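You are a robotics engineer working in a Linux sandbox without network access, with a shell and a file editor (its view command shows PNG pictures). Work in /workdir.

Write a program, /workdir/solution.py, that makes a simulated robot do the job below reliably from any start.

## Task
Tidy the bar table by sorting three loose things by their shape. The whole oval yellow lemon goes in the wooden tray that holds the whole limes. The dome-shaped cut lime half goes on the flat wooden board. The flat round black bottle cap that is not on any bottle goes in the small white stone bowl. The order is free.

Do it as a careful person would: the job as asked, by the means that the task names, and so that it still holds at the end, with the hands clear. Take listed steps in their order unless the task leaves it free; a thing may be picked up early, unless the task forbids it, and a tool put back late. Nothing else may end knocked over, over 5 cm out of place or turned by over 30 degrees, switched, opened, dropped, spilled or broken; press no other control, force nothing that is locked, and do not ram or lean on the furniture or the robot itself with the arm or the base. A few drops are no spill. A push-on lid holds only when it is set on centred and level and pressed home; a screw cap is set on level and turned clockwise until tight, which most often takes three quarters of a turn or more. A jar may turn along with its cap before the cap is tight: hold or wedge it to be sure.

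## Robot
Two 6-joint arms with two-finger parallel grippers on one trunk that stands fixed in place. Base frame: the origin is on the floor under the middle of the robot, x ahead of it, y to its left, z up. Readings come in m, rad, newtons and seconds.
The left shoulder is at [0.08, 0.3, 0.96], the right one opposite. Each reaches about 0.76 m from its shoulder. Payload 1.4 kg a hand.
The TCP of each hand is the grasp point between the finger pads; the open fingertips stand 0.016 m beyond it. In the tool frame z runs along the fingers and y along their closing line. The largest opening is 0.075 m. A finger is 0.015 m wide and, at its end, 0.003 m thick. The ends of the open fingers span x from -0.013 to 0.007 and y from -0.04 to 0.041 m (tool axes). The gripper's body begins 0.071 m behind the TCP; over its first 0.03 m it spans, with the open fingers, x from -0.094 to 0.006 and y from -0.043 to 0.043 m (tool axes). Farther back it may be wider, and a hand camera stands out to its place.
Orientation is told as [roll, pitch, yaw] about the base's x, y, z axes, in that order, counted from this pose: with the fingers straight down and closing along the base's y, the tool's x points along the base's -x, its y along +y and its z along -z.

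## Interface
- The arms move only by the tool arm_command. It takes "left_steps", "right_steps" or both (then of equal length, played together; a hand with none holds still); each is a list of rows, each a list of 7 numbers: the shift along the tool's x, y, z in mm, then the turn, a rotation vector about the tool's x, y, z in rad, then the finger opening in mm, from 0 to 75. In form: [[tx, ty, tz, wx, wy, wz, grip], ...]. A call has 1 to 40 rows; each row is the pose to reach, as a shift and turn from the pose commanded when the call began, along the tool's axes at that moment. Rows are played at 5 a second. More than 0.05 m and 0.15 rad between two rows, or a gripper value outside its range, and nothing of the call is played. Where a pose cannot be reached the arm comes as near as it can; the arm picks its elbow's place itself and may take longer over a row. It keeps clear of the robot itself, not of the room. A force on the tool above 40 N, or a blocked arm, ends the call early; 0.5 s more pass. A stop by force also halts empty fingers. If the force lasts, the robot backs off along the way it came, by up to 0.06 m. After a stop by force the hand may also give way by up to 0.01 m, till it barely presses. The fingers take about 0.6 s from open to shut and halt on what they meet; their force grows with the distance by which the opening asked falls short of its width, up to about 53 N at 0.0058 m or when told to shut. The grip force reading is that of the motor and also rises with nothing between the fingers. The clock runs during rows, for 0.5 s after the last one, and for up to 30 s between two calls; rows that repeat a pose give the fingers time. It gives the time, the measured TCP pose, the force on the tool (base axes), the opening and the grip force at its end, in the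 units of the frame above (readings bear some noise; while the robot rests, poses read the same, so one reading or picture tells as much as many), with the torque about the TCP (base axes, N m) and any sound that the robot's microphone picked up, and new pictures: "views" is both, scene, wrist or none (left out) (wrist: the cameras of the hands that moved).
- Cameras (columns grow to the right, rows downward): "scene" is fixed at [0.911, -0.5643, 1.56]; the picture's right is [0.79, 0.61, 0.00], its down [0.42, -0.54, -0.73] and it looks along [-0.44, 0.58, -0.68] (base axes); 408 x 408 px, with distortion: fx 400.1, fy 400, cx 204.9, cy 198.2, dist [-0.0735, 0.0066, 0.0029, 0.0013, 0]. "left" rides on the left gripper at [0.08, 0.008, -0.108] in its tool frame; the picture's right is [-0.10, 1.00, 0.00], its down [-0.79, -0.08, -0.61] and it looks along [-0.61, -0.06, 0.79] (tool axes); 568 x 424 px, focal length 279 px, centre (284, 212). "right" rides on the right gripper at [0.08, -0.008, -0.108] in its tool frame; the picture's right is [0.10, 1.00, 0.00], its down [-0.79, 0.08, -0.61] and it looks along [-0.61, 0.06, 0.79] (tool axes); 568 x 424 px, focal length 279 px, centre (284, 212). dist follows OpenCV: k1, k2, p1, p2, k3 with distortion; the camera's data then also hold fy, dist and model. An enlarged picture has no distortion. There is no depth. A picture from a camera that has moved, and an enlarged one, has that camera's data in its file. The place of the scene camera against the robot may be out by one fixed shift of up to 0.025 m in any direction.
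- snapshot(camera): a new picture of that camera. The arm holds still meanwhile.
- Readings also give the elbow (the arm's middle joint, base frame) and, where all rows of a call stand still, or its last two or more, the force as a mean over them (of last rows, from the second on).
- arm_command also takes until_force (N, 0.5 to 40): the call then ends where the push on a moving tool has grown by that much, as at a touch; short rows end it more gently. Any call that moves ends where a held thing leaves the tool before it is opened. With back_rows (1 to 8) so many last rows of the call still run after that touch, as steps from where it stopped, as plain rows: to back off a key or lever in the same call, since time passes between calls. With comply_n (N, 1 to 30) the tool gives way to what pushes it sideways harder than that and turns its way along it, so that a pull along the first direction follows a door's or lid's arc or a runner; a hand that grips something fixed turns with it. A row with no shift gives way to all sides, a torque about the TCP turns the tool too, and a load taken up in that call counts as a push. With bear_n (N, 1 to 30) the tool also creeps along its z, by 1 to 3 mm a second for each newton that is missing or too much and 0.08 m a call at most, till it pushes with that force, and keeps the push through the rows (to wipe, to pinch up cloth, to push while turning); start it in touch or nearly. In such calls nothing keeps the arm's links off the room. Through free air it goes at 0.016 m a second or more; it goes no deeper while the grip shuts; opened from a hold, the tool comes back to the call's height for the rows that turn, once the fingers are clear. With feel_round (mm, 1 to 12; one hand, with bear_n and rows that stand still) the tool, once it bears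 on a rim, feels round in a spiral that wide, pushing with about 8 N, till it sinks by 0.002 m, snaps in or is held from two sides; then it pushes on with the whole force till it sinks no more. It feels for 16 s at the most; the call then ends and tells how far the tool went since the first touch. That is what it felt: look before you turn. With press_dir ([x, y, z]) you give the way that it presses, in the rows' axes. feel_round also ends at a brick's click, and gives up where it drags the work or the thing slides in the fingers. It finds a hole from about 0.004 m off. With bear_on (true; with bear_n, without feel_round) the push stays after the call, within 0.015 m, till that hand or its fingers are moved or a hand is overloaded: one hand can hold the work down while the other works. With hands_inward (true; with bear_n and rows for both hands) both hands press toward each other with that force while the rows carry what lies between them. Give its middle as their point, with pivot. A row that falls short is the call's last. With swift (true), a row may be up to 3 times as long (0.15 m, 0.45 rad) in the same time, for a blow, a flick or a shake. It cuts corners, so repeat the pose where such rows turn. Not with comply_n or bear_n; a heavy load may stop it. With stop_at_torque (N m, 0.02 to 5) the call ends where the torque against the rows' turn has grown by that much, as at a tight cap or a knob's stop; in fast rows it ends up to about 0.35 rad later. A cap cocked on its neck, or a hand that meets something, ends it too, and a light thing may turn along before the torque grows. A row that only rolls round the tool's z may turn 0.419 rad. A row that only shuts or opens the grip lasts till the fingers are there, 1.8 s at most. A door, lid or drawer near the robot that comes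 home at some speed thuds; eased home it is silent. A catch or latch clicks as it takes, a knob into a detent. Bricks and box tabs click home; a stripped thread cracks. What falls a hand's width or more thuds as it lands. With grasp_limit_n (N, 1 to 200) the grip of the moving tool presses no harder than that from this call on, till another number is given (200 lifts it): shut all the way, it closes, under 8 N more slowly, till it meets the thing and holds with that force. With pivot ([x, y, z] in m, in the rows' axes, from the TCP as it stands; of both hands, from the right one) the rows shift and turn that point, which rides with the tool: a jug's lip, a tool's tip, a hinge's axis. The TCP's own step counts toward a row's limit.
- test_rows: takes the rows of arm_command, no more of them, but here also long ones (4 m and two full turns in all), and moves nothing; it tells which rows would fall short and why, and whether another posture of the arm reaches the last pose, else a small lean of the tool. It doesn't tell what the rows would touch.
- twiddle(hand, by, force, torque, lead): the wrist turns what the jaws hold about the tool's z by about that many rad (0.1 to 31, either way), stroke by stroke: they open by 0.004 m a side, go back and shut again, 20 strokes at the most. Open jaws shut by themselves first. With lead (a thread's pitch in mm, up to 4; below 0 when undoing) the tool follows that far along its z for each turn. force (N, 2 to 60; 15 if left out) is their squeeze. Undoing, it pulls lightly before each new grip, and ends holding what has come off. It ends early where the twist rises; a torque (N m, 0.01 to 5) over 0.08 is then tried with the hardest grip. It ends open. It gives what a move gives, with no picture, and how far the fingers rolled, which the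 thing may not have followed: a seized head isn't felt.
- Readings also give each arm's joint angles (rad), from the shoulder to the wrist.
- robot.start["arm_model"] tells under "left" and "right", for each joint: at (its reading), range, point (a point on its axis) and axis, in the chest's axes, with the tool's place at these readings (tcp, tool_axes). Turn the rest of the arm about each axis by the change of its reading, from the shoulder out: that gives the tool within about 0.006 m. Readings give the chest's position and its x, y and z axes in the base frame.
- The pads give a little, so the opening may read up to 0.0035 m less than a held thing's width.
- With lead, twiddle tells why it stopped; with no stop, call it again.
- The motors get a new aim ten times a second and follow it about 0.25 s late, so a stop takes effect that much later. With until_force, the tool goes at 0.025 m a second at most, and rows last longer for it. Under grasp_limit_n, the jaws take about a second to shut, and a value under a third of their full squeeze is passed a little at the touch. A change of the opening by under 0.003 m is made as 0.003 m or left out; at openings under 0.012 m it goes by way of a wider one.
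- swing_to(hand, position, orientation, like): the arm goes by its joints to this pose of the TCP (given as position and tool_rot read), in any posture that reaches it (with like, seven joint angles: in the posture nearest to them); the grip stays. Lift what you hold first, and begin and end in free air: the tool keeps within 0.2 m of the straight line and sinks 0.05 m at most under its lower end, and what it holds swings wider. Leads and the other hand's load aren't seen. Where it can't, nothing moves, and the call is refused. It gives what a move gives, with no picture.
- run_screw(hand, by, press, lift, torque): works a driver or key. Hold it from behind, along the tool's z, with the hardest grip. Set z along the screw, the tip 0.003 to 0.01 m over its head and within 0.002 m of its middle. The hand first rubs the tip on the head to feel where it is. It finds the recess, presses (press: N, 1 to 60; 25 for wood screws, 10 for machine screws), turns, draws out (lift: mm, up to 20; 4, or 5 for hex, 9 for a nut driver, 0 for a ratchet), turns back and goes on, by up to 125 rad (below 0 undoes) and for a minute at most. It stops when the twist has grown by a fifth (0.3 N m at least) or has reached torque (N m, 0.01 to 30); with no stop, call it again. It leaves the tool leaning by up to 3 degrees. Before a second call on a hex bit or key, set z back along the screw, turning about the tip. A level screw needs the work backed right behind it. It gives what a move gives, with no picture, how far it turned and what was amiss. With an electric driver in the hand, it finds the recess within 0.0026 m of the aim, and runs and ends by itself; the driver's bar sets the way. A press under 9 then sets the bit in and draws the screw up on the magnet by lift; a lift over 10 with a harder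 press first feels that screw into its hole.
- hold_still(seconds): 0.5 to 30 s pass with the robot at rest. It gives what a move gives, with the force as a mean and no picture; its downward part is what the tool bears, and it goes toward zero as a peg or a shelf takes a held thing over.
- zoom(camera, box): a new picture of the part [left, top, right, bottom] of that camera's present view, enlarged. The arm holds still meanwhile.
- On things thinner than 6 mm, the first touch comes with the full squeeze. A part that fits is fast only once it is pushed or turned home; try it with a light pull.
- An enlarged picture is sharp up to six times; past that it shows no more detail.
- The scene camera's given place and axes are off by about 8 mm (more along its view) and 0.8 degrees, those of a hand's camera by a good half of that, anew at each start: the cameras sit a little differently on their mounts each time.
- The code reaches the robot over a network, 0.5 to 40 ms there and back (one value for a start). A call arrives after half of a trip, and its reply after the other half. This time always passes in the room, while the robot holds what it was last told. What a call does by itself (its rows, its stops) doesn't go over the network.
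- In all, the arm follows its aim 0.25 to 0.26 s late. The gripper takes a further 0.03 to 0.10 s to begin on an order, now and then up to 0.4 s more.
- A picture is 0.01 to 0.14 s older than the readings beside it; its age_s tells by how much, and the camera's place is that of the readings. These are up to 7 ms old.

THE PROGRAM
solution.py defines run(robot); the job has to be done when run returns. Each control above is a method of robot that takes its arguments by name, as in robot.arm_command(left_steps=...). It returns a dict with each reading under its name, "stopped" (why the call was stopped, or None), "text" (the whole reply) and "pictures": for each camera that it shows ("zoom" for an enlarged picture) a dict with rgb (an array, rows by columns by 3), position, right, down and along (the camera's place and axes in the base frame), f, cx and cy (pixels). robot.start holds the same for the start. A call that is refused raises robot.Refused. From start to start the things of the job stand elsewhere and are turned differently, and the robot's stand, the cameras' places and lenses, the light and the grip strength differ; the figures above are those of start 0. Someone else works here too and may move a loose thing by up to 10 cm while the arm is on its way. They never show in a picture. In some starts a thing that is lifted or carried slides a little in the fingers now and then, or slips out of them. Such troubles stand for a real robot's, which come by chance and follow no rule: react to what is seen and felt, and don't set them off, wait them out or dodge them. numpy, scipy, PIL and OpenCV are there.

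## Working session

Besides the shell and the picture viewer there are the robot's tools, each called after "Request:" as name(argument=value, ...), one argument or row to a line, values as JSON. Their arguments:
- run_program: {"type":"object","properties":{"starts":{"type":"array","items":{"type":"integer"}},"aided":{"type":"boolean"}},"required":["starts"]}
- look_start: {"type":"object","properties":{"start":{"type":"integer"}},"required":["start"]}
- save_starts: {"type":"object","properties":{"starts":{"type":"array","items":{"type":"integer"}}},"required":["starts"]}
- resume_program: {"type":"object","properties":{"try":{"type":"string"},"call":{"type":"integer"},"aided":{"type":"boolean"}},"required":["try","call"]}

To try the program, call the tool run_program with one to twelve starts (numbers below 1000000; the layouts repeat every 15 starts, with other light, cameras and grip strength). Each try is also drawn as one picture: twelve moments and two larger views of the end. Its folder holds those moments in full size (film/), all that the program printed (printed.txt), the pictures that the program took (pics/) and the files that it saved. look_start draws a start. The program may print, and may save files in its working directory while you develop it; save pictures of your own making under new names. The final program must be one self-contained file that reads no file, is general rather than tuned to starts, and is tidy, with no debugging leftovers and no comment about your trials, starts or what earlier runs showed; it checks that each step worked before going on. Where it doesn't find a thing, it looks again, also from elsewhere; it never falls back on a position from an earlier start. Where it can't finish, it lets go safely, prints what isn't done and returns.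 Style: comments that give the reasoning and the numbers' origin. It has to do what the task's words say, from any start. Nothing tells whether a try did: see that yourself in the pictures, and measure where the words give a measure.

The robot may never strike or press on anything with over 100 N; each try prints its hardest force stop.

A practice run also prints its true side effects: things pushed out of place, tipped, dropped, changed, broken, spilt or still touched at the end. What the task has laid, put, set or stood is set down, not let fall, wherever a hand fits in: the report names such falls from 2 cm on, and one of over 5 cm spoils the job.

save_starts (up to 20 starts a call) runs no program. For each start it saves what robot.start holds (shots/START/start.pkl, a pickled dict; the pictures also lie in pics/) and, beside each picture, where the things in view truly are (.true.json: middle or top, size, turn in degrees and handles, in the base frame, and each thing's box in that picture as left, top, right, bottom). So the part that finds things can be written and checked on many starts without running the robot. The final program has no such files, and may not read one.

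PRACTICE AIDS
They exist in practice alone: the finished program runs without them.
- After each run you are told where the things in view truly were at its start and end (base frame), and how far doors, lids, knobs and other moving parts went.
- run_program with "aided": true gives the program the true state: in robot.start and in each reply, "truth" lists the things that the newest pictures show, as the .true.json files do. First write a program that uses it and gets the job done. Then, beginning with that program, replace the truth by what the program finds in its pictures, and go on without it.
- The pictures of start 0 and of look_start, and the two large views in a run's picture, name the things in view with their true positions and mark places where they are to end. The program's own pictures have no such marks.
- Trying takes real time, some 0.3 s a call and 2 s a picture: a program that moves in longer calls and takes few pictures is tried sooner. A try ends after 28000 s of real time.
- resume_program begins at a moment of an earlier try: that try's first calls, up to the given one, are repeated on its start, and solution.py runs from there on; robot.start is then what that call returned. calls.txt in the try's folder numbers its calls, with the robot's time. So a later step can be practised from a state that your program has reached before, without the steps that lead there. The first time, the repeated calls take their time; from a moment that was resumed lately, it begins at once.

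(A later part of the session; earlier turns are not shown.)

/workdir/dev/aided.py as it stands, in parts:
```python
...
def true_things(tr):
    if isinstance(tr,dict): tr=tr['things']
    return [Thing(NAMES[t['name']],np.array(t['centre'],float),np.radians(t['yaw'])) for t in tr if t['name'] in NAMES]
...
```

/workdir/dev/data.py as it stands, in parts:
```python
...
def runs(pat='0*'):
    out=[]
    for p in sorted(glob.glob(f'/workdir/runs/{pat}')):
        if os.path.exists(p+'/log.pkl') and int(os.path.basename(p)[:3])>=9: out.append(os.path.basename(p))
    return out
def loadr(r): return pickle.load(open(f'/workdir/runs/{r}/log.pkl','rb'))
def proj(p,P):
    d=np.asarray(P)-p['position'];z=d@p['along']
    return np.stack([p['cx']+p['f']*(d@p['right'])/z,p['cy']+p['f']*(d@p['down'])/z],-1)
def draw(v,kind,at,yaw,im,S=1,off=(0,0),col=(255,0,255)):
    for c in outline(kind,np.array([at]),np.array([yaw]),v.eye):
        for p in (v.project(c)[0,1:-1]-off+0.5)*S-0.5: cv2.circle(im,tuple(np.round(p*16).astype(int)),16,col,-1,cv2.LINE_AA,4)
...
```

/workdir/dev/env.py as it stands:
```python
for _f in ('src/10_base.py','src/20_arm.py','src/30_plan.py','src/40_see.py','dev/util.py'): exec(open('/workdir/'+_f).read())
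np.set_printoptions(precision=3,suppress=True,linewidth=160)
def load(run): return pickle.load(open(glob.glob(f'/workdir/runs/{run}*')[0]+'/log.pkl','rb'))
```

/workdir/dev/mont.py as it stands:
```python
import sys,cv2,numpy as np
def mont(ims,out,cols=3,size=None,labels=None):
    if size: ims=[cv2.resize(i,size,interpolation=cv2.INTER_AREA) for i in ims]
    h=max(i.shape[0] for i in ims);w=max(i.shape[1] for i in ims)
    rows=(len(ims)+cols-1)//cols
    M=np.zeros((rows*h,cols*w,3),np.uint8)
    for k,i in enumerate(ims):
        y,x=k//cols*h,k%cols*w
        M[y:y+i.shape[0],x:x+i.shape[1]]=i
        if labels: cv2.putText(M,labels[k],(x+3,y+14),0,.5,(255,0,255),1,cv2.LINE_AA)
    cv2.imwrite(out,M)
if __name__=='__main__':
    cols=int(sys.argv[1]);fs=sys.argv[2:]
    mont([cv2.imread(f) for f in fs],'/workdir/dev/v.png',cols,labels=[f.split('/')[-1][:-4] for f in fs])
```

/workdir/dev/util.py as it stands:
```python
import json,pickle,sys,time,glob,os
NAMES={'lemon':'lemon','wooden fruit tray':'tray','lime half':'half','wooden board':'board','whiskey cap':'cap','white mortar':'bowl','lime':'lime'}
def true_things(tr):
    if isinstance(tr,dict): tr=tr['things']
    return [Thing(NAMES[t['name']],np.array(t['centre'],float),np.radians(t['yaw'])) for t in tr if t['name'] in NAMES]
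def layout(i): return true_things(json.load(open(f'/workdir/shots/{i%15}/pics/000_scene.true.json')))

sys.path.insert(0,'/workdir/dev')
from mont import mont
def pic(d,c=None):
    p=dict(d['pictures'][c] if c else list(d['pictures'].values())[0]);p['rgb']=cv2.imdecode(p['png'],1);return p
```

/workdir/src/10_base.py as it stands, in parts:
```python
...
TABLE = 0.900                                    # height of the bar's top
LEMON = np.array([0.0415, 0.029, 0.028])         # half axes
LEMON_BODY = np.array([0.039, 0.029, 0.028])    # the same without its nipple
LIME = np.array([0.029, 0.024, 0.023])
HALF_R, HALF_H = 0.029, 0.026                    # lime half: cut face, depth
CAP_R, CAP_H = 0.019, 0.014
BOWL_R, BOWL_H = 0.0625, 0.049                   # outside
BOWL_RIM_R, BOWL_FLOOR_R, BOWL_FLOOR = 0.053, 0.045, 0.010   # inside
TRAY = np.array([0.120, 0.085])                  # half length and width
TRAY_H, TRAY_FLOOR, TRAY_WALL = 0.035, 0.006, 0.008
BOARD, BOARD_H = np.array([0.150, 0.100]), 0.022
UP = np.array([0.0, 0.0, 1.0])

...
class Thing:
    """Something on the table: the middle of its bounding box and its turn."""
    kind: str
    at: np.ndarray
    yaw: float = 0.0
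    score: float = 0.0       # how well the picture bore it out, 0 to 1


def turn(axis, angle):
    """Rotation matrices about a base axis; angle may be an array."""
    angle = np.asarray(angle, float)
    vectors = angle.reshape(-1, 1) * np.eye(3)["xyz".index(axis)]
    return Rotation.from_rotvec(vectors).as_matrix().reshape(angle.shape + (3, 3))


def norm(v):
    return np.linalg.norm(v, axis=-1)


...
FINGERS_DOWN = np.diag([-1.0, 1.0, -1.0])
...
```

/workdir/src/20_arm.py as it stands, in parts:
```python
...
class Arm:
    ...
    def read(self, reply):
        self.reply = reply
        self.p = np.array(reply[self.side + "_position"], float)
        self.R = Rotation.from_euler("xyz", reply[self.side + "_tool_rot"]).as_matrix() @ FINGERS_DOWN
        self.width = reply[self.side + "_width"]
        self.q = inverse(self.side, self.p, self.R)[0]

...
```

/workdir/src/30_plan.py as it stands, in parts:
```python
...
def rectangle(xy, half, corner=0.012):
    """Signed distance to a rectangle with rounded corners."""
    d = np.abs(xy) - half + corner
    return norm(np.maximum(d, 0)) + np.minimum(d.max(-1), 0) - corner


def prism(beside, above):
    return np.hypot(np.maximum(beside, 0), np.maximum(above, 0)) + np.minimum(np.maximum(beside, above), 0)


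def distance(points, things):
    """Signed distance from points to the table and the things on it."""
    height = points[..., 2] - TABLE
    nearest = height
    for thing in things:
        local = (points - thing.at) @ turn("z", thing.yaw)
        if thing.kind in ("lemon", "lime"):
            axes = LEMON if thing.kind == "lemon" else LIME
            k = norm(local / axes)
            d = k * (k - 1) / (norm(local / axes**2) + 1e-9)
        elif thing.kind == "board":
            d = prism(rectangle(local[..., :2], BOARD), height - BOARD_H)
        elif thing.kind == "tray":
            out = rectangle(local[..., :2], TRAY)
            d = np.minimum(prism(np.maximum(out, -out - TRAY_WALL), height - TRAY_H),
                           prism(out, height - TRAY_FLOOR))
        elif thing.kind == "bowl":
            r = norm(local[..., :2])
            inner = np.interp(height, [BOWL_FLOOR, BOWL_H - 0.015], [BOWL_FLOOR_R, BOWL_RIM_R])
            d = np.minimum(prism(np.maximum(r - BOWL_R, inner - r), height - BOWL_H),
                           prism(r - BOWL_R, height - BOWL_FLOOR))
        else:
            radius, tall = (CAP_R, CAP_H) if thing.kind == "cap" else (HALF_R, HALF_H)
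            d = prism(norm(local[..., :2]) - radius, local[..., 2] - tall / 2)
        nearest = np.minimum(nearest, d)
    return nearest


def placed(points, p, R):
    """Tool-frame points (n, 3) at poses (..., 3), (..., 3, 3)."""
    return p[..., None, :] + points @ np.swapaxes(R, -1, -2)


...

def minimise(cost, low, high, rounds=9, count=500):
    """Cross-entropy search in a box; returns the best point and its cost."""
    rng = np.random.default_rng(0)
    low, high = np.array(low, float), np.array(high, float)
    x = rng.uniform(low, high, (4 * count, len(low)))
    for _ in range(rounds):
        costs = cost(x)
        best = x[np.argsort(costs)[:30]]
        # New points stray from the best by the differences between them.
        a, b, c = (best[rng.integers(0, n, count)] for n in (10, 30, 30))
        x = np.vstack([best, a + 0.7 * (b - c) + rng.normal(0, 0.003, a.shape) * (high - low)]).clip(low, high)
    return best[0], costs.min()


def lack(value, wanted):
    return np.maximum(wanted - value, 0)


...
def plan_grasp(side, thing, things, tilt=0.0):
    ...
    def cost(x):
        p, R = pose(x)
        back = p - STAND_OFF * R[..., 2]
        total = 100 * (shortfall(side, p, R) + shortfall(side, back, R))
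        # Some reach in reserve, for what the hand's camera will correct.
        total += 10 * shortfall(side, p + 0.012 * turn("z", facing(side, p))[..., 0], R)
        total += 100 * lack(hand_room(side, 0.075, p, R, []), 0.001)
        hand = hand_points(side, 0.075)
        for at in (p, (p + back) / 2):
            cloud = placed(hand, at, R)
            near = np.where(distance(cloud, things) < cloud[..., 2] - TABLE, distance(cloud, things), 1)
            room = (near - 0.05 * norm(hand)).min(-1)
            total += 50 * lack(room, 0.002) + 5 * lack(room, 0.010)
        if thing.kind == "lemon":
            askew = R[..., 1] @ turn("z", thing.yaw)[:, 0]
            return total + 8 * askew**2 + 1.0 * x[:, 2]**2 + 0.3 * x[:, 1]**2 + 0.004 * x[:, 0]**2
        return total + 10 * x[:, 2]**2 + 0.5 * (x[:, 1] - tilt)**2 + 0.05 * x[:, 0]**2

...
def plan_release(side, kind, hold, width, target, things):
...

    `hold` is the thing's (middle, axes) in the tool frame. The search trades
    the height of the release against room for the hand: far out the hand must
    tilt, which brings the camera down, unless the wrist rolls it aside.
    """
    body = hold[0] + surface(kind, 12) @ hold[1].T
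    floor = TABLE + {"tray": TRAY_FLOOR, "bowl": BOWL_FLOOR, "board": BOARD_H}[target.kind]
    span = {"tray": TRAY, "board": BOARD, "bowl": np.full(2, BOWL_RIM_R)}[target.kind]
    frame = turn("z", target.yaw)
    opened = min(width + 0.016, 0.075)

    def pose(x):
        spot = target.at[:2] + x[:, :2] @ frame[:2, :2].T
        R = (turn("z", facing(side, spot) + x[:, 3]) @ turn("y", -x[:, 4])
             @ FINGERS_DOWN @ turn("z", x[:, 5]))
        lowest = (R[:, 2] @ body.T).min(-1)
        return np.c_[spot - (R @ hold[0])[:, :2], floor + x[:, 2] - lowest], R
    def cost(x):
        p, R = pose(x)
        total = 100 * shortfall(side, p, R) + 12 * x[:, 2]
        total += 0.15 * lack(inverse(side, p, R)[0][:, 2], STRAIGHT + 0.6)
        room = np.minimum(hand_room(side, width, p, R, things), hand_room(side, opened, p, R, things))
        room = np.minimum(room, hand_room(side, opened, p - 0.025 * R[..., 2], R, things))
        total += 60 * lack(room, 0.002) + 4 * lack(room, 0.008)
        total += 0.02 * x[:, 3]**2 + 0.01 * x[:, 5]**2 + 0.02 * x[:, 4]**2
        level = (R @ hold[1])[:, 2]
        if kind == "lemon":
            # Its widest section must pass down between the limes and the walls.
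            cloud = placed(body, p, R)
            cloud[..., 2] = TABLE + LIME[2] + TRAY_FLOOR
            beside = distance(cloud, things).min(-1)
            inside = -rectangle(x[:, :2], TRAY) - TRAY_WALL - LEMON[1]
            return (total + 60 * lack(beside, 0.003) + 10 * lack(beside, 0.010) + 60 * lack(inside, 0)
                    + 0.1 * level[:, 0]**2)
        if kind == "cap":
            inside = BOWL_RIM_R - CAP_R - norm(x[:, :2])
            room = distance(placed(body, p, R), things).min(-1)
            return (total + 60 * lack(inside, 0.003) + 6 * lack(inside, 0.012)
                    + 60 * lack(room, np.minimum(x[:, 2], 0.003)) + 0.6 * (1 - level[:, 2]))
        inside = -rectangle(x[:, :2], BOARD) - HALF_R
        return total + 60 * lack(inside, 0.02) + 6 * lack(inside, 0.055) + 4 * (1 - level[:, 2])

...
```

View /workdir/dev/v.png

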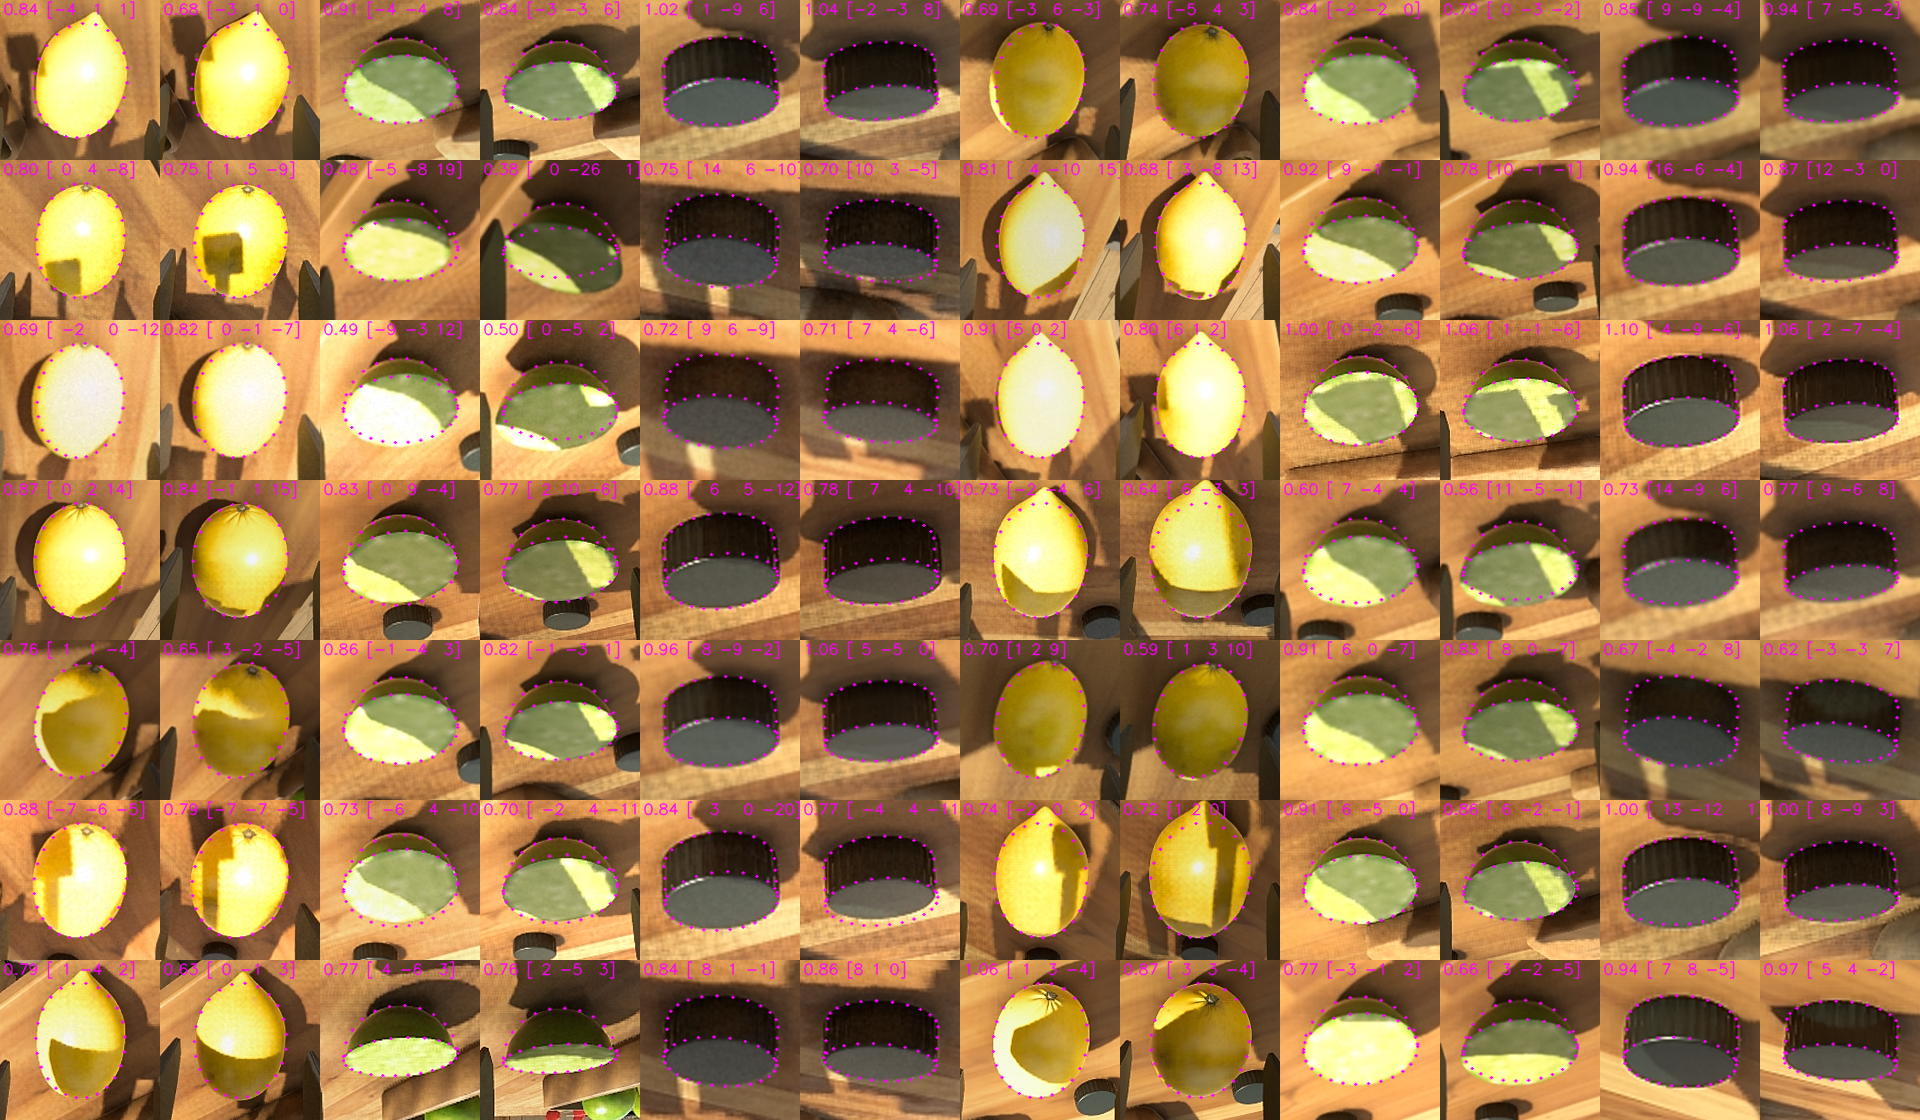

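```bash
cd /workdir && cat >> dev/data.py <<'E'
def hands(L):
    "hand pictures: (tag, side, picture, p, R, width, truth)"
    last=L[0][3]
    for n,tag,kw,d in L:
        if 'left_position' in d: last=d
        if n=='snapshot' and kw['camera']!='scene':
            s=kw['camera'];R=Rotation.from_euler('xyz',last[s+'_tool_rot']).as_matrix()@FINGERS_DOWN
            yield tag,s,pic(d),np.array(last[s+'_position']),R,last[s+'_width'],true_things(d['truth']) if 'truth' in d else None
E
cat > dev/t9.py <<'E'
exec(open('/workdir/dev/data.py').read())
ims=[]
for r in runs()[:5]:
    for tag,side,p,P,R,w,_ in hands(loadr(r)):
        if tag in('lemon far','half far'): print(r,side,w,(R.T@(p['position']-P)*1000).round(1),R.T@p['right'],R.T@p['down'],p['f'],p['cx'],p['cy'],p.get('dist'))
for r,T in(('011_start13','half far'),('011_start6','lemon far')):
    tag,side,p,P,R,w,_=[h for h in hands(loadr(r)) if h[0]==T][-1]
    im=(255*(p['rgb'][...,::-1]/255.)**0.6).astype(np.uint8);S=2.5
    im=cv2.resize(im[150:424,20:548],None,fx=S,fy=S,interpolation=cv2.INTER_CUBIC)
    for s in(-1,1):
        for pt in[(0.007,.0375,.016),(0.007,.0405,.016),(-.008,.0375,.016),(0.007,.0375,-.01),(0.007,.0375,-.03),(-.024,.0375,-.005),(-.042,.0375,-.035),(0.007,.047,-.01),(0.007,.052,-.03)]:
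            uv=(proj(p,P+R@(np.array(pt)*[1,s,1]))-[20,150]+.5)*S
            cv2.circle(im,tuple(uv.astype(int)),3,(255,0,255) if pt[0]>0 else (0,255,0),-1)
    ims.append(im[:450])
cv2.imwrite('dev/v.png',np.vstack(ims))
E
python dev/t9.py
```

```text
009_start4 right 0.075 [  79.3   -7.3 -108.1] [0.098 0.995 0.   ] [-0.787  0.077 -0.612] 279.4 284.0 212.0 None
009_start4 left 0.075 [  80.7    7.6 -107.2] [-0.097  0.995 -0.   ] [-0.786 -0.077 -0.614] 279.4 284.0 212.0 None
```

View /workdir/dev/v.png

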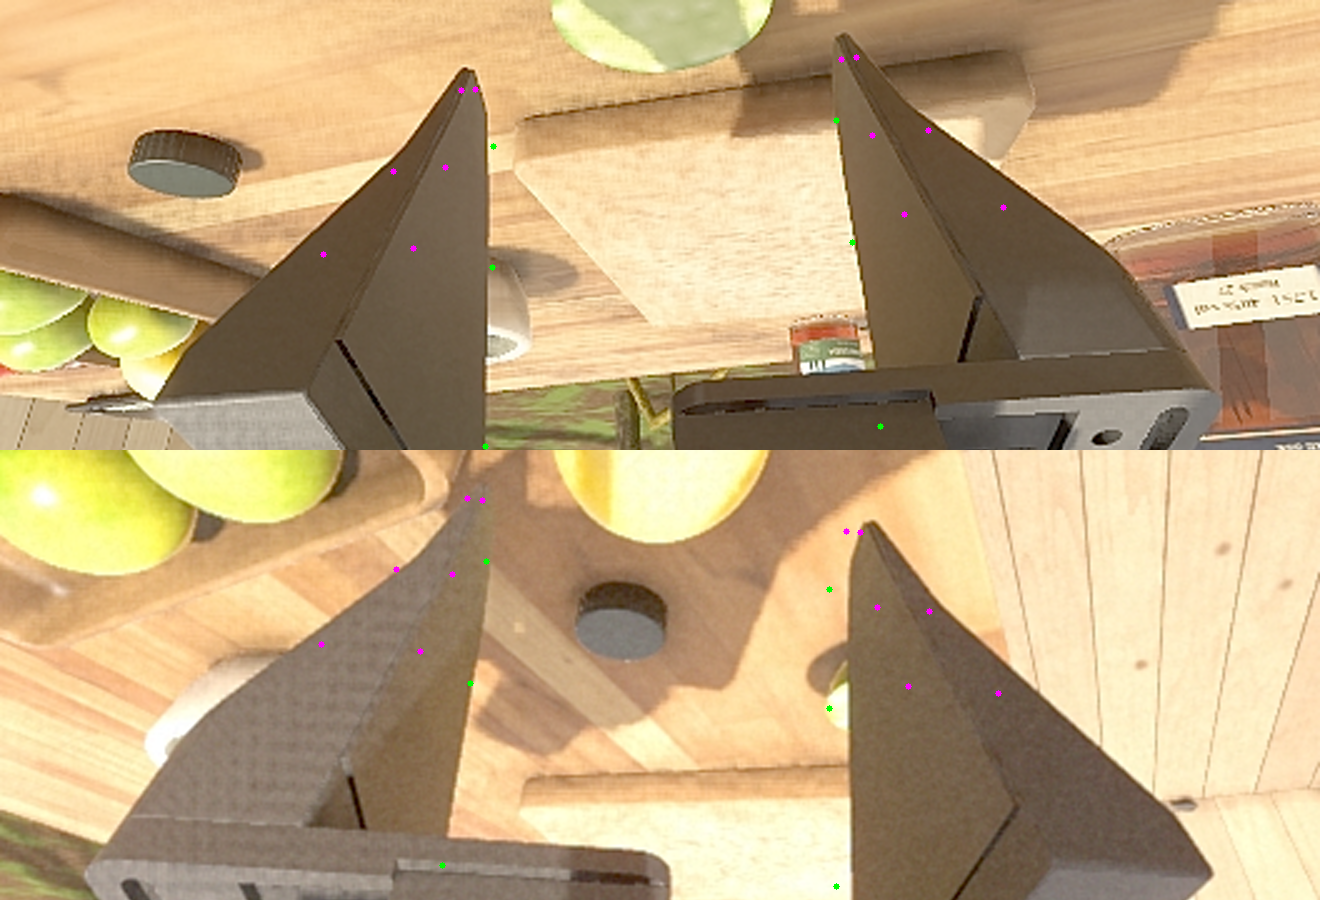

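```bash
cd /workdir && python - <<'E'
s=open('src/10_base.py').read()
s=s.replace('''    """Something on the table: the middle of its bounding box and its turn."""
    kind: str
    at: np.ndarray
    yaw: float = 0.0
''','''    """Something on the table: the middle of its bounding box and its own axes."""
    kind: str
    at: np.ndarray
    axes: np.ndarray         # columns; x runs along the thing's length
''')
s=s.replace('''UP = np.array([0.0, 0.0, 1.0])''','''HEIGHT = {"lemon": 2 * LEMON[2], "lime": 2 * LIME[2], "half": HALF_H, "cap": CAP_H,
          "bowl": BOWL_H, "tray": TRAY_H, "board": BOARD_H}
FLOOR = {"bowl": BOWL_FLOOR, "tray": TRAY_FLOOR, "board": BOARD_H}
UP = np.array([0.0, 0.0, 1.0])''')
open('src/10_base.py','w').write(s)
s=open('src/30_plan.py').read()
s=s.replace('@ turn("z", thing.yaw)[:, 0]','@ thing.axes[:, 0]').replace('@ turn("z", thing.yaw)','@ thing.axes').replace('frame = turn("z", target.yaw)','frame = target.axes')
s=s.replace('''def prism(beside''','''def inside(thing, points):
    """How far points lie within the footprint of the bowl, the tray or the board."""
    local = ((points - thing.at) @ thing.axes)[..., :2]
    if thing.kind == "bowl":
        return BOWL_R - norm(local)
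    return -rectangle(local, TRAY if thing.kind == "tray" else BOARD)


def ground(points, things):
    """The height of what a loose thing at these points would rest on."""
    height = np.full(points.shape[:-1], TABLE)
    for thing in things:
        if thing.kind in FLOOR:
            height = np.where(inside(thing, points) > 0, TABLE + FLOOR[thing.kind], height)
    return height


def prism(beside''')
s=s.replace("            inside = -rect","            within = -rect").replace("lack(inside,","lack(within,").replace("            inside = BOWL","            within = BOWL").replace("        inside = -rect","        within = -rect")
open('src/30_plan.py','w').write(s)
s=open('dev/util.py').read()
s=s.replace("np.radians(t['yaw']))","turn('z',np.radians(t['yaw'])))")
open('dev/util.py','w').write(s)
E
cat > src/40_see.py <<'E'
# ---------------------------------------------------------------------------
# Seeing: a thing is where its projected outline lies on the picture's edges
# and encloses its own colour. Colour alone won't do: sunlight turns the
# lemon, the cut face and even the black cap's top nearly white.
# ---------------------------------------------------------------------------
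def ramp(value, zero, one):
    return np.clip((value - zero) / (one - zero), 0, 1)


def blur(image, sigma):
    return cv2.GaussianBlur(image, (0, 0), sigma)


def sample(image, pixels):
    """Values at pixels of shape (n, m, 2); 0 outside the picture."""
    pixels = pixels.astype(np.float32)
    return np.concatenate([cv2.remap(image, pixels[i:i + 30000], None, cv2.INTER_LINEAR)
                           for i in range(0, len(pixels), 30000)])


def outline(kind, eye, count):
    """The curves that eyes at (n, 3) see of a thing, all in the thing's own frame.

    For round things the first two curves, far and near, make the silhouette.
    Each curve has `count` points and one more at each end, for the tangents.
    """
    share = (np.arange(-1, count + 1)[:, None] + 0.5) / count
    top = HEIGHT[kind] / 2 * UP
    if kind in ("tray", "board"):
        loops = [BOARD] if kind == "board" else [TRAY, TRAY - TRAY_WALL]
        corners = [np.array([[1, 1, 0], [-1, 1, 0], [-1, -1, 0], [1, -1, 0]]) * [*half, 0] + top for half in loops]
        return [loop[i - 1] + share * (loop[i] - loop[i - 1]) for loop in corners for i in range(4)]

    def arc(middle, u, v):
        return middle[..., None, :] + np.cos(np.pi * share) * u[:, None] + np.sin(np.pi * share) * v[:, None]

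    across = np.cross(UP, eye)
    across /= norm(across)[:, None] + 1e-9

    def limb(middle, half_axes, side):
        """Half of an ellipsoid's outline: that of a unit ball, stretched."""
        toward = (eye - middle) / half_axes
        far = norm(toward)[:, None]
        u = np.cross(UP, toward)
        u *= np.sqrt(np.maximum(1 - far**-2, 0.01)) / (norm(u)[:, None] + 1e-9)
        return middle + half_axes * arc(toward / far**2, u, side * np.cross(u, toward / far))

    def rim(middle, radius, side):
        return arc(middle, radius * across, side * radius * np.cross(across, UP))

    if kind in ("lemon", "lime"):
        return [limb(0, LEMON_BODY if kind == "lemon" else LIME, side) for side in (-1, 1)]
    if kind == "half":
        return [rim(top, HALF_R, -1), limb(top, np.array([HALF_R, HALF_R, HALF_H]), 1), rim(top, HALF_R, 1)]
    if kind == "cap":
        sides = [side * CAP_R * across[:, None] + (2 * share[::3] - 0.8) * top for side in (-1, 1)]
        return [rim(top, CAP_R, -1), rim(-top, CAP_R, 1), rim(top, CAP_R, 1), *sides]
    return [rim(top - 0.002 * UP, BOWL_R - 0.001, -1), rim(-top + 0.004 * UP, 0.054, 1),
            rim(top, BOWL_RIM_R, -1), rim(top, BOWL_RIM_R, 1)]


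class View:
    """A picture with its camera, turned into maps of edges and of colours.

    `axes` are the camera's right, down and along as rows. `scale` shrinks the
    picture, and `cover` lists clouds of points that hide what is behind them.
    """

    def __init__(self, picture, eye, axes, scale=1.0, cover=()):
        self.eye, self.axes, self.f = eye, axes, picture["f"] * scale
        self.centre = np.array([picture["cx"], picture["cy"]]) * scale - 0.5
        rgb = np.ascontiguousarray(picture["rgb"])
        if "dist" in picture:
            lens = np.array([[picture["f"], 0, picture["cx"]], [0, picture["fy"], picture["cy"]], [0, 0, 1]])
            rgb = cv2.undistort(rgb, lens, np.array(picture["dist"], float))
        self.rgb = cv2.resize(rgb, None, fx=scale, fy=scale, interpolation=cv2.INTER_AREA)
        self.free = np.ones(self.rgb.shape[:2], np.float32)
        for cloud in cover:
            cv2.fillConvexPoly(self.free, cv2.convexHull(self.project(cloud).round().astype(np.int32)), 0)
        # Ratios of the channels don't change in a shadow; the 12 tames the noise in the dark.
        red, green, blue = cv2.split(np.log(blur(self.rgb.astype(np.float32), 0.7) + 12))
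        tones = cv2.merge([green, green - red, blue - green])
        self.edges = self.edge_map(tones * np.float32([1.0, 3.0, 1.5])) * self.free[..., None]
        self.soft_edges = 1.6 * blur(self.edges, 1.5)
        self.colours = {kind: image * self.free for kind, image in self.colour_maps(tones).items()}

    @staticmethod
    def edge_map(image):
        """Edges as vectors at twice their normal's angle, about 1 long on any clear edge."""
        dx, dy = (cv2.Sobel(image, cv2.CV_32F, i, 1 - i, scale=1 / 8) for i in (1, 0))
        xx, yy, xy = (dx * dx).sum(-1), (dy * dy).sum(-1), (dx * dy).sum(-1)
        # Each edge is measured against its surroundings, and against the wood's grain.
        level = 2.0 * blur(xx + yy, 2.5) + 0.03**2
        return cv2.merge([(xx - yy) / level, 2 * xy / level])

    def colour_maps(self, tones):
        """For each kind, how well each pixel's colour suits it, from 0 to 1.

        Colours count from the table's, which takes out the camera's cast. Wood,
        stone and the cap lie on one line from orange to grey; fruit has less blue.
        """
        x, y, _ = self.on_plane(self.pixels(4), TABLE).T
        some = tones[::4, ::4].reshape(-1, 3)
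        wood = (x > 0.42) & (x < 1.0) & (abs(y) < 0.6) & (some[:, 1] < -0.1) & (self.free[::4, ::4].ravel() > 0)
        table = np.median(some[wood] if wood.sum() > 50 else some, axis=0)
        light, green, blue = cv2.split(tones - table)
        fruit = ramp(1.1 * green - blue, 0.10, 0.25)
        lime = fruit * ramp(green - 0.3 * blue, 0.42, 0.52) * ramp(green, 0.22, 0.32)
        grey = ramp(green, 0.08, 0.18) * (1 - fruit)
        glare = ramp(green, 0.14, 0.22) * ramp(light, 0.15, 0.3)
        return {"lemon": np.maximum(fruit * (1 - lime), glare), "lime": lime, "bowl": grey,
                "half": np.maximum(fruit * ramp(green - 0.1 * blue, 0.14, 0.24), glare),
                "cap": np.maximum(grey, ramp(-light, 0.7, 1.1) * (1 - fruit))}

    def pixels(self, step):
        rows, columns = np.mgrid[:len(self.free):step, :len(self.free[0]):step]
        return np.c_[columns.ravel(), rows.ravel()]

    def project(self, points):
        local = (points - self.eye) @ self.axes.T
        return self.centre + self.f * local[..., :2] / np.maximum(local[..., 2:], 1e-3)

    def on_plane(self, pixels, height):
        """Where the pixels' rays come down to a height; far away if they don't."""
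        rays = (pixels - self.centre) / self.f @ self.axes[:2] + self.axes[2]
        return self.eye + rays * ((height - self.eye[2]) / np.minimum(rays[:, 2], -1e-3))[:, None]

    def on_edges(self, curves, soft=False):
        """The share of the curves, (n, m, 2) pixels each, that runs along edges."""
        pixels = np.concatenate([curve[:, 1:-1] for curve in curves], 1)
        x, y = np.concatenate([curve[:, 2:] - curve[:, :-2] for curve in curves], 1).transpose(2, 0, 1)
        length = np.hypot(x, y) + 1e-9
        edge = sample(self.soft_edges if soft else self.edges, pixels)
        along = (edge[..., 0] * (y * y - x * x) - edge[..., 1] * 2 * x * y) / length**2
        # An edge that crosses the curve at over 25 degrees counts for nothing.
        match = np.maximum(along - 0.64 * np.hypot(edge[..., 0], edge[..., 1]), 0) / 0.36
        return (match * length).sum(1) / length.sum(1)

    def curves(self, kind, at, axes, count=12):
        eye = np.einsum("...i,...ij", self.eye - at, axes)
        return [self.project(placed(curve, at, axes)) for curve in outline(kind, eye, count)]

    def match(self, kind, at, axes, soft=False):
        """How well the picture bears out a thing at poses (n, 3), (n, 3, 3): 0 to about 1."""
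        curves = self.curves(kind, at, axes, 8 if soft else 16)
        shape = self.on_edges(curves, soft)
        if kind not in self.colours:
            return shape
        loop = np.concatenate([curve[:, 1:-1] for curve in curves[:2]], 1)
        middle = loop.mean(1, keepdims=True)
        core, skin, around = (sample(self.colours[kind], middle + size * (loop - middle)).mean(1)
                              for size in (0.35, 0.8, 1.25))
        return 0.6 * shape + 0.4 * ((core + skin) / 2 - 0.6 * around)

    def fit(self, things, shift, twist):
        """The things, moved as one body to where they match best.

        `shift` and `twist` bound the move along and about the base's axes.
        """
        middle = np.mean([thing.at for thing in things], axis=0)

        def moved(x):
            R = Rotation.from_rotvec(x[:, 3:]).as_matrix()
            return [(thing.kind, middle + x[:, :3] + R @ (thing.at - middle), R @ thing.axes) for thing in things]

        def cost(x, soft):
            # Of equal matches, the least turned: a round thing shows no turn about its axis.
            return 0.3 * norm(x[:, 3:])**2 - np.mean([self.match(*pose, soft) for pose in moved(x)], axis=0)

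        span = np.r_[np.broadcast_to(shift, 3), np.broadcast_to(twist, 3)]
        rounds = 2 + int(np.count_nonzero(span))
        x, _ = minimise(lambda x: cost(x, True), -span, span, rounds, 25 * rounds)
        x, _ = minimise(lambda x: cost(x, False), x - 0.4 * span, x + 0.4 * span, 2 * rounds, 80, guess=x)
        return [Thing(kind, at[0], axes[0], self.match(kind, at, axes)[0]) for kind, at, axes in moved(x[None])]

    def search(self, kind, allowed, things=(), rises=(0.0,), keep=3):
        """The likeliest level poses of a thing where allowed(at) holds, best first.

        It rests on the table or on one of `things`, and seems higher by one of
        `rises` if the camera's own height is in doubt.
        """
        pixels = self.pixels(2 if kind in self.colours else 3)
        if kind in self.colours:
            pixels = pixels[blur(self.colours[kind], 3)[pixels[:, 1], pixels[:, 0]] > 0.4]
        rest = ground(self.on_plane(pixels, TABLE + HEIGHT[kind] / 2 + 0.01), things) + HEIGHT[kind] / 2
        at = np.vstack([self.on_plane(pixels, rest + rise) for rise in rises])
        at = at[allowed(at)]
        if not len(at):
            return []
        turns = {"lemon": 8, "lime": 4, "tray": 36, "board": 36}.get(kind, 1)
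        axes = turn("z", np.arange(turns) * np.pi / turns)
        scores = np.array([self.match(kind, at, one, soft=True) for one in axes])
        best, found = scores.max(0), []
        while len(found) < keep and best.max() > 0.15:
            i = best.argmax()
            found.append(Thing(kind, at[i], axes[scores[:, i].argmax()], best[i]))
            best = np.where(norm(np.cross(at - at[i], self.eye - at[i])) < 0.025 * norm(self.eye - at[i]), 0, best)
        return found
E
python - <<'E'
s=open('/workdir/src/30_plan.py').read()
s=s.replace('def minimise(cost, low, high, rounds=9, count=500):','def minimise(cost, low, high, rounds, count, guess=None):')
s=s.replace('''    for _ in range(rounds):
        costs''','''    if guess is not None:
        x = guess + (x - guess) * np.linspace(0, 1, len(x))[:, None]
    for _ in range(rounds):
        costs''')
open('/workdir/src/30_plan.py','w').write(s)
s=open('/workdir/dev/data.py').read()
i=s.index('def draw(');j=s.index('def hands(')
s=s[:i]+'''def sview(p,shift=0): return View(p,np.array(p['position'])+shift,np.array([p[k] for k in('right','down','along')]))
def draw(v,t,im,S=1,off=(0,0),col=(255,0,255)):
    for c in v.curves(t.kind,t.at[None],t.axes[None]):
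        for p in (c[0,1:-1]-off+0.5)*S-0.5:
            if abs(p).max()<5000: cv2.circle(im,tuple(np.round(p*16).astype(int)),16,col,-1,cv2.LINE_AA,4)
def crop(v,t,size=200,marks=True):
    P=np.concatenate([c[0] for c in v.curves(t.kind,t.at[None],t.axes[None])])
    c=(P.min(0)+P.max(0))/2;h=np.ptp(P,axis=0).max()*0.7;S=size/(2*h);off=c-h
    M=np.array([[S,0,(0.5-off[0])*S-0.5],[0,S,(0.5-off[1])*S-0.5]])
    im=cv2.warpAffine(v.rgb[...,::-1].copy(),M,(size,size),flags=cv2.INTER_CUBIC)
    if marks: draw(v,t,im,S,off)
    return im
def whole(v,ts,S=2):
    im=cv2.resize((v.rgb[...,::-1]*(0.6+0.4*v.free[...,None])).astype(np.uint8),None,fx=S,fy=S,interpolation=cv2.INTER_CUBIC)
    for t in ts: draw(v,t,im,S)
    return im
'''+s[j:]
open('/workdir/dev/data.py','w').write(s)
E
cat > dev/t10.py <<'E'
exec(open('/workdir/dev/data.py').read())
def reach(at): return (at[:,0]>0.33)&(at[:,0]<0.85)&(abs(at[:,1])<0.5)
for r in runs():
    L=loadr(r)
    D=[d for n,tag,kw,d in L if n=='snapshot' and tag=='survey']
    if not D: continue
    t0=time.time();v=sview(pic(D[0]));W=true_things(L[0][3]['truth']);out=[]
    for k in('lemon','half','cap','bowl','lime','tray','board'):
        C=v.search(k,reach,keep=6 if k=='lime' else 3)
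        C=[v.fit([c],[.008,.008,0],[0,0,0.3 if k in('lemon','lime') else 0.07 if k in('tray','board') else 0])[0] for c in C]
        def name(c):
            t=min(W,key=lambda t:norm(t.at-c.at));return ('*' if t.kind==k else t.kind) if norm(t.at-c.at)<0.05 else '?'
        out.append(k.upper()+' '+' '.join(f'{name(c)}{c.score*100:.0f}' for c in C))
    print(r[4:],*out,f'{time.time()-t0:.1f}')
E
python dev/t10.py
```

```text
start4 LEMON *78 half63 lime43 HALF *87 lime60 lime57 CAP *84 ?47 half46 BOWL *70 *35 *43 LIME *78 *73 *73 *62 *32 *33 TRAY *49 lime34 ?38 BOARD *63 ?68 tray56 3.0
start1 LEMON *86 half66 lime56 HALF lime91 lime90 lime87 CAP *82 ?41 ?40 BOWL *79 ?41 *52 LIME *87 *83 *84 *82 *27 *34 TRAY *59 ?33 ?32 BOARD *105 lime61 ?43 3.1
start10 LEMON *92 half64 bowl53 HALF *98 lime57 lemon64 CAP *84 ?51 ?37 BOWL *77 *36 *57 LIME *77 *73 *79 *81 *31 *30 TRAY *56 lime44 *42 BOARD *86 tray48 tray49 2.9
start11 LEMON *90 half85 lime52 HALF *102 lemon68 lime67 CAP *74 lemon55 ?44 BOWL *71 *55 ?38 LIME *75 *74 *79 *75 *31 *34 TRAY *43 ?40 ?40 BOARD *96 *71 ?59 2.4
start12 LEMON *96 half64 lime58 HALF *106 lime82 lime83 CAP *80 lemon54 half51 BOWL *76 *44 ?38 LIME *87 *84 *80 *73 *35 *28 TRAY *58 board39 ?38 BOARD *111 ?70 *71 2.7
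start13 LEMON *72 half63 tray52 HALF *87 lime54 ?54 CAP *80 ?53 ?43 BOWL *60 *50 *54 LIME *66 *61 *62 *23 *26 ?30 TRAY lime54 lime51 ?38 BOARD ?47 bowl49 bowl50 3.2
start14 LEMON *80 half81 tray56 HALF *102 lime66 tray62 CAP *85 ?45 ?44 BOWL *65 *47 *46 LIME *83 *82 *78 tray81 *27 *26 TRAY lime51 ?38 *40 BOARD *50 tray34 ?48 2.9
start2 LEMON *91 lime53 half55 HALF *89 tray64 lime64 CAP *79 ?31 ?35 BOWL *71 *57 ?35 LIME *77 *76 *74 tray72 *30 *17 TRAY *51 *44 ?36 BOARD *81 ?69 *70 3.5
start3 LEMON *79 half62 lime51 HALF *91 lime63 lime66 CAP *81 half51 ?43 BOWL *73 *37 *43 LIME *85 *78 *75 *69 *40 *30 TRAY *47 ?42 ?41 BOARD *103 ?62 *71 3.0
start5 LEMON *85 half58 lime59 HALF *91 lime82 lime83 CAP *79 ?41 bowl34 BOWL *73 *49 *43 LIME *85 *90 *88 *80 *31 *29 TRAY *50 *34 ?36 BOARD *91 cap48 bowl47 3.6
start6 LEMON *86 half60 tray53 HALF *100 ?67 lime56 CAP *83 ?46 half46 BOWL *77 *59 *42 LIME *72 *73 *73 tray68 *29 *25 TRAY lime59 *38 ?41 BOARD *94 tray58 ?69 3.7
start7 LEMON *84 half60 lime51 HALF *102 lime92 lime87 CAP *79 ?39 bowl33 BOWL *77 *42 *52 LIME *98 *96 *94 *96 *44 *28 TRAY *45 ?38 ?37 BOARD *98 *72 *59 2.5
start8 LEMON *87 half69 lime51 HALF lime94 *103 lime95 CAP *80 lemon43 bowl35 BOWL *73 *53 *38 LIME *92 *93 *91 *87 *42 *38 TRAY *48 *41 ?34 BOARD *79 *58 ?63 2.8
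start9 LEMON *86 lime62 lime59 HALF *95 lime79 lime77 CAP *70 ?49 ?42 BOWL *72 *59 ?37 LIME *93 *86 *85 *89 *35 *39 TRAY ?46 bowl47 *41 BOARD *71 ?67 ?59 2.9
```

```bash
cd /workdir && cat > dev/t11.py <<'E'
exec(open('/workdir/dev/data.py').read())
ims=[]
for r in ('011_start12','011_start3','011_start7','011_start6'):
    L=loadr(r)
    for tag,side,p,P,R,w,T in hands(L):
        if tag in('lemon look','cap look','half look'): ims.append(p['rgb'][...,::-1])
mont(ims,'dev/v.png',3,size=(500,373))
E
python dev/t11.py
```

```text
(no output)
```

View /workdir/dev/v.png

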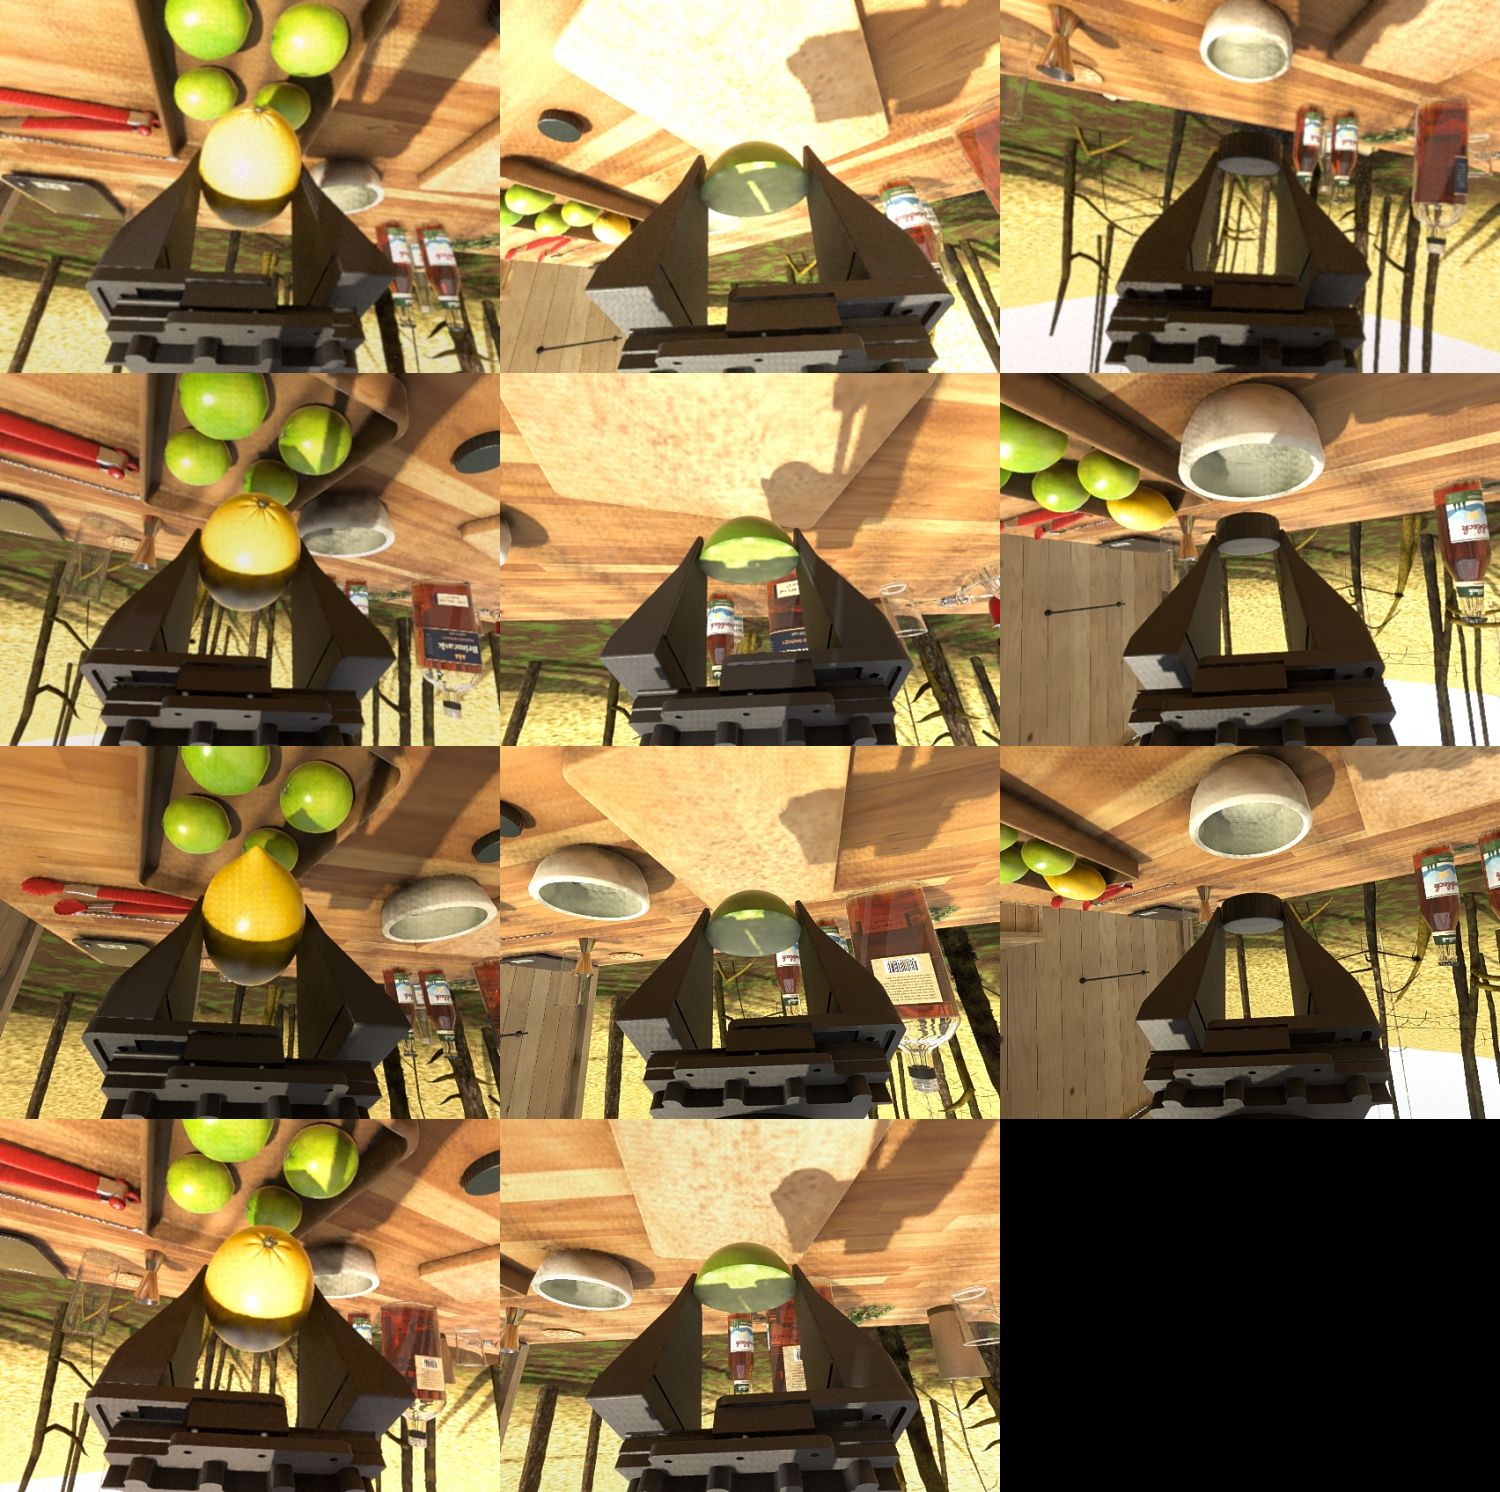

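```bash
cd /workdir && cat > dev/t11.py <<'E'
exec(open('/workdir/dev/data.py').read())
ims=[]
for r in runs():
    L=loadr(r)
    for tag,side,p,P,R,w,T in hands(L):
        if tag in('lemon over','cap over'): ims.append((tag,p['rgb'][:300,:,::-1]))
mont([i for t,i in sorted(ims,key=lambda x:x[0])],'dev/v.png',5,size=(380,200))
E
python dev/t11.py
```

```text
(no output)
```

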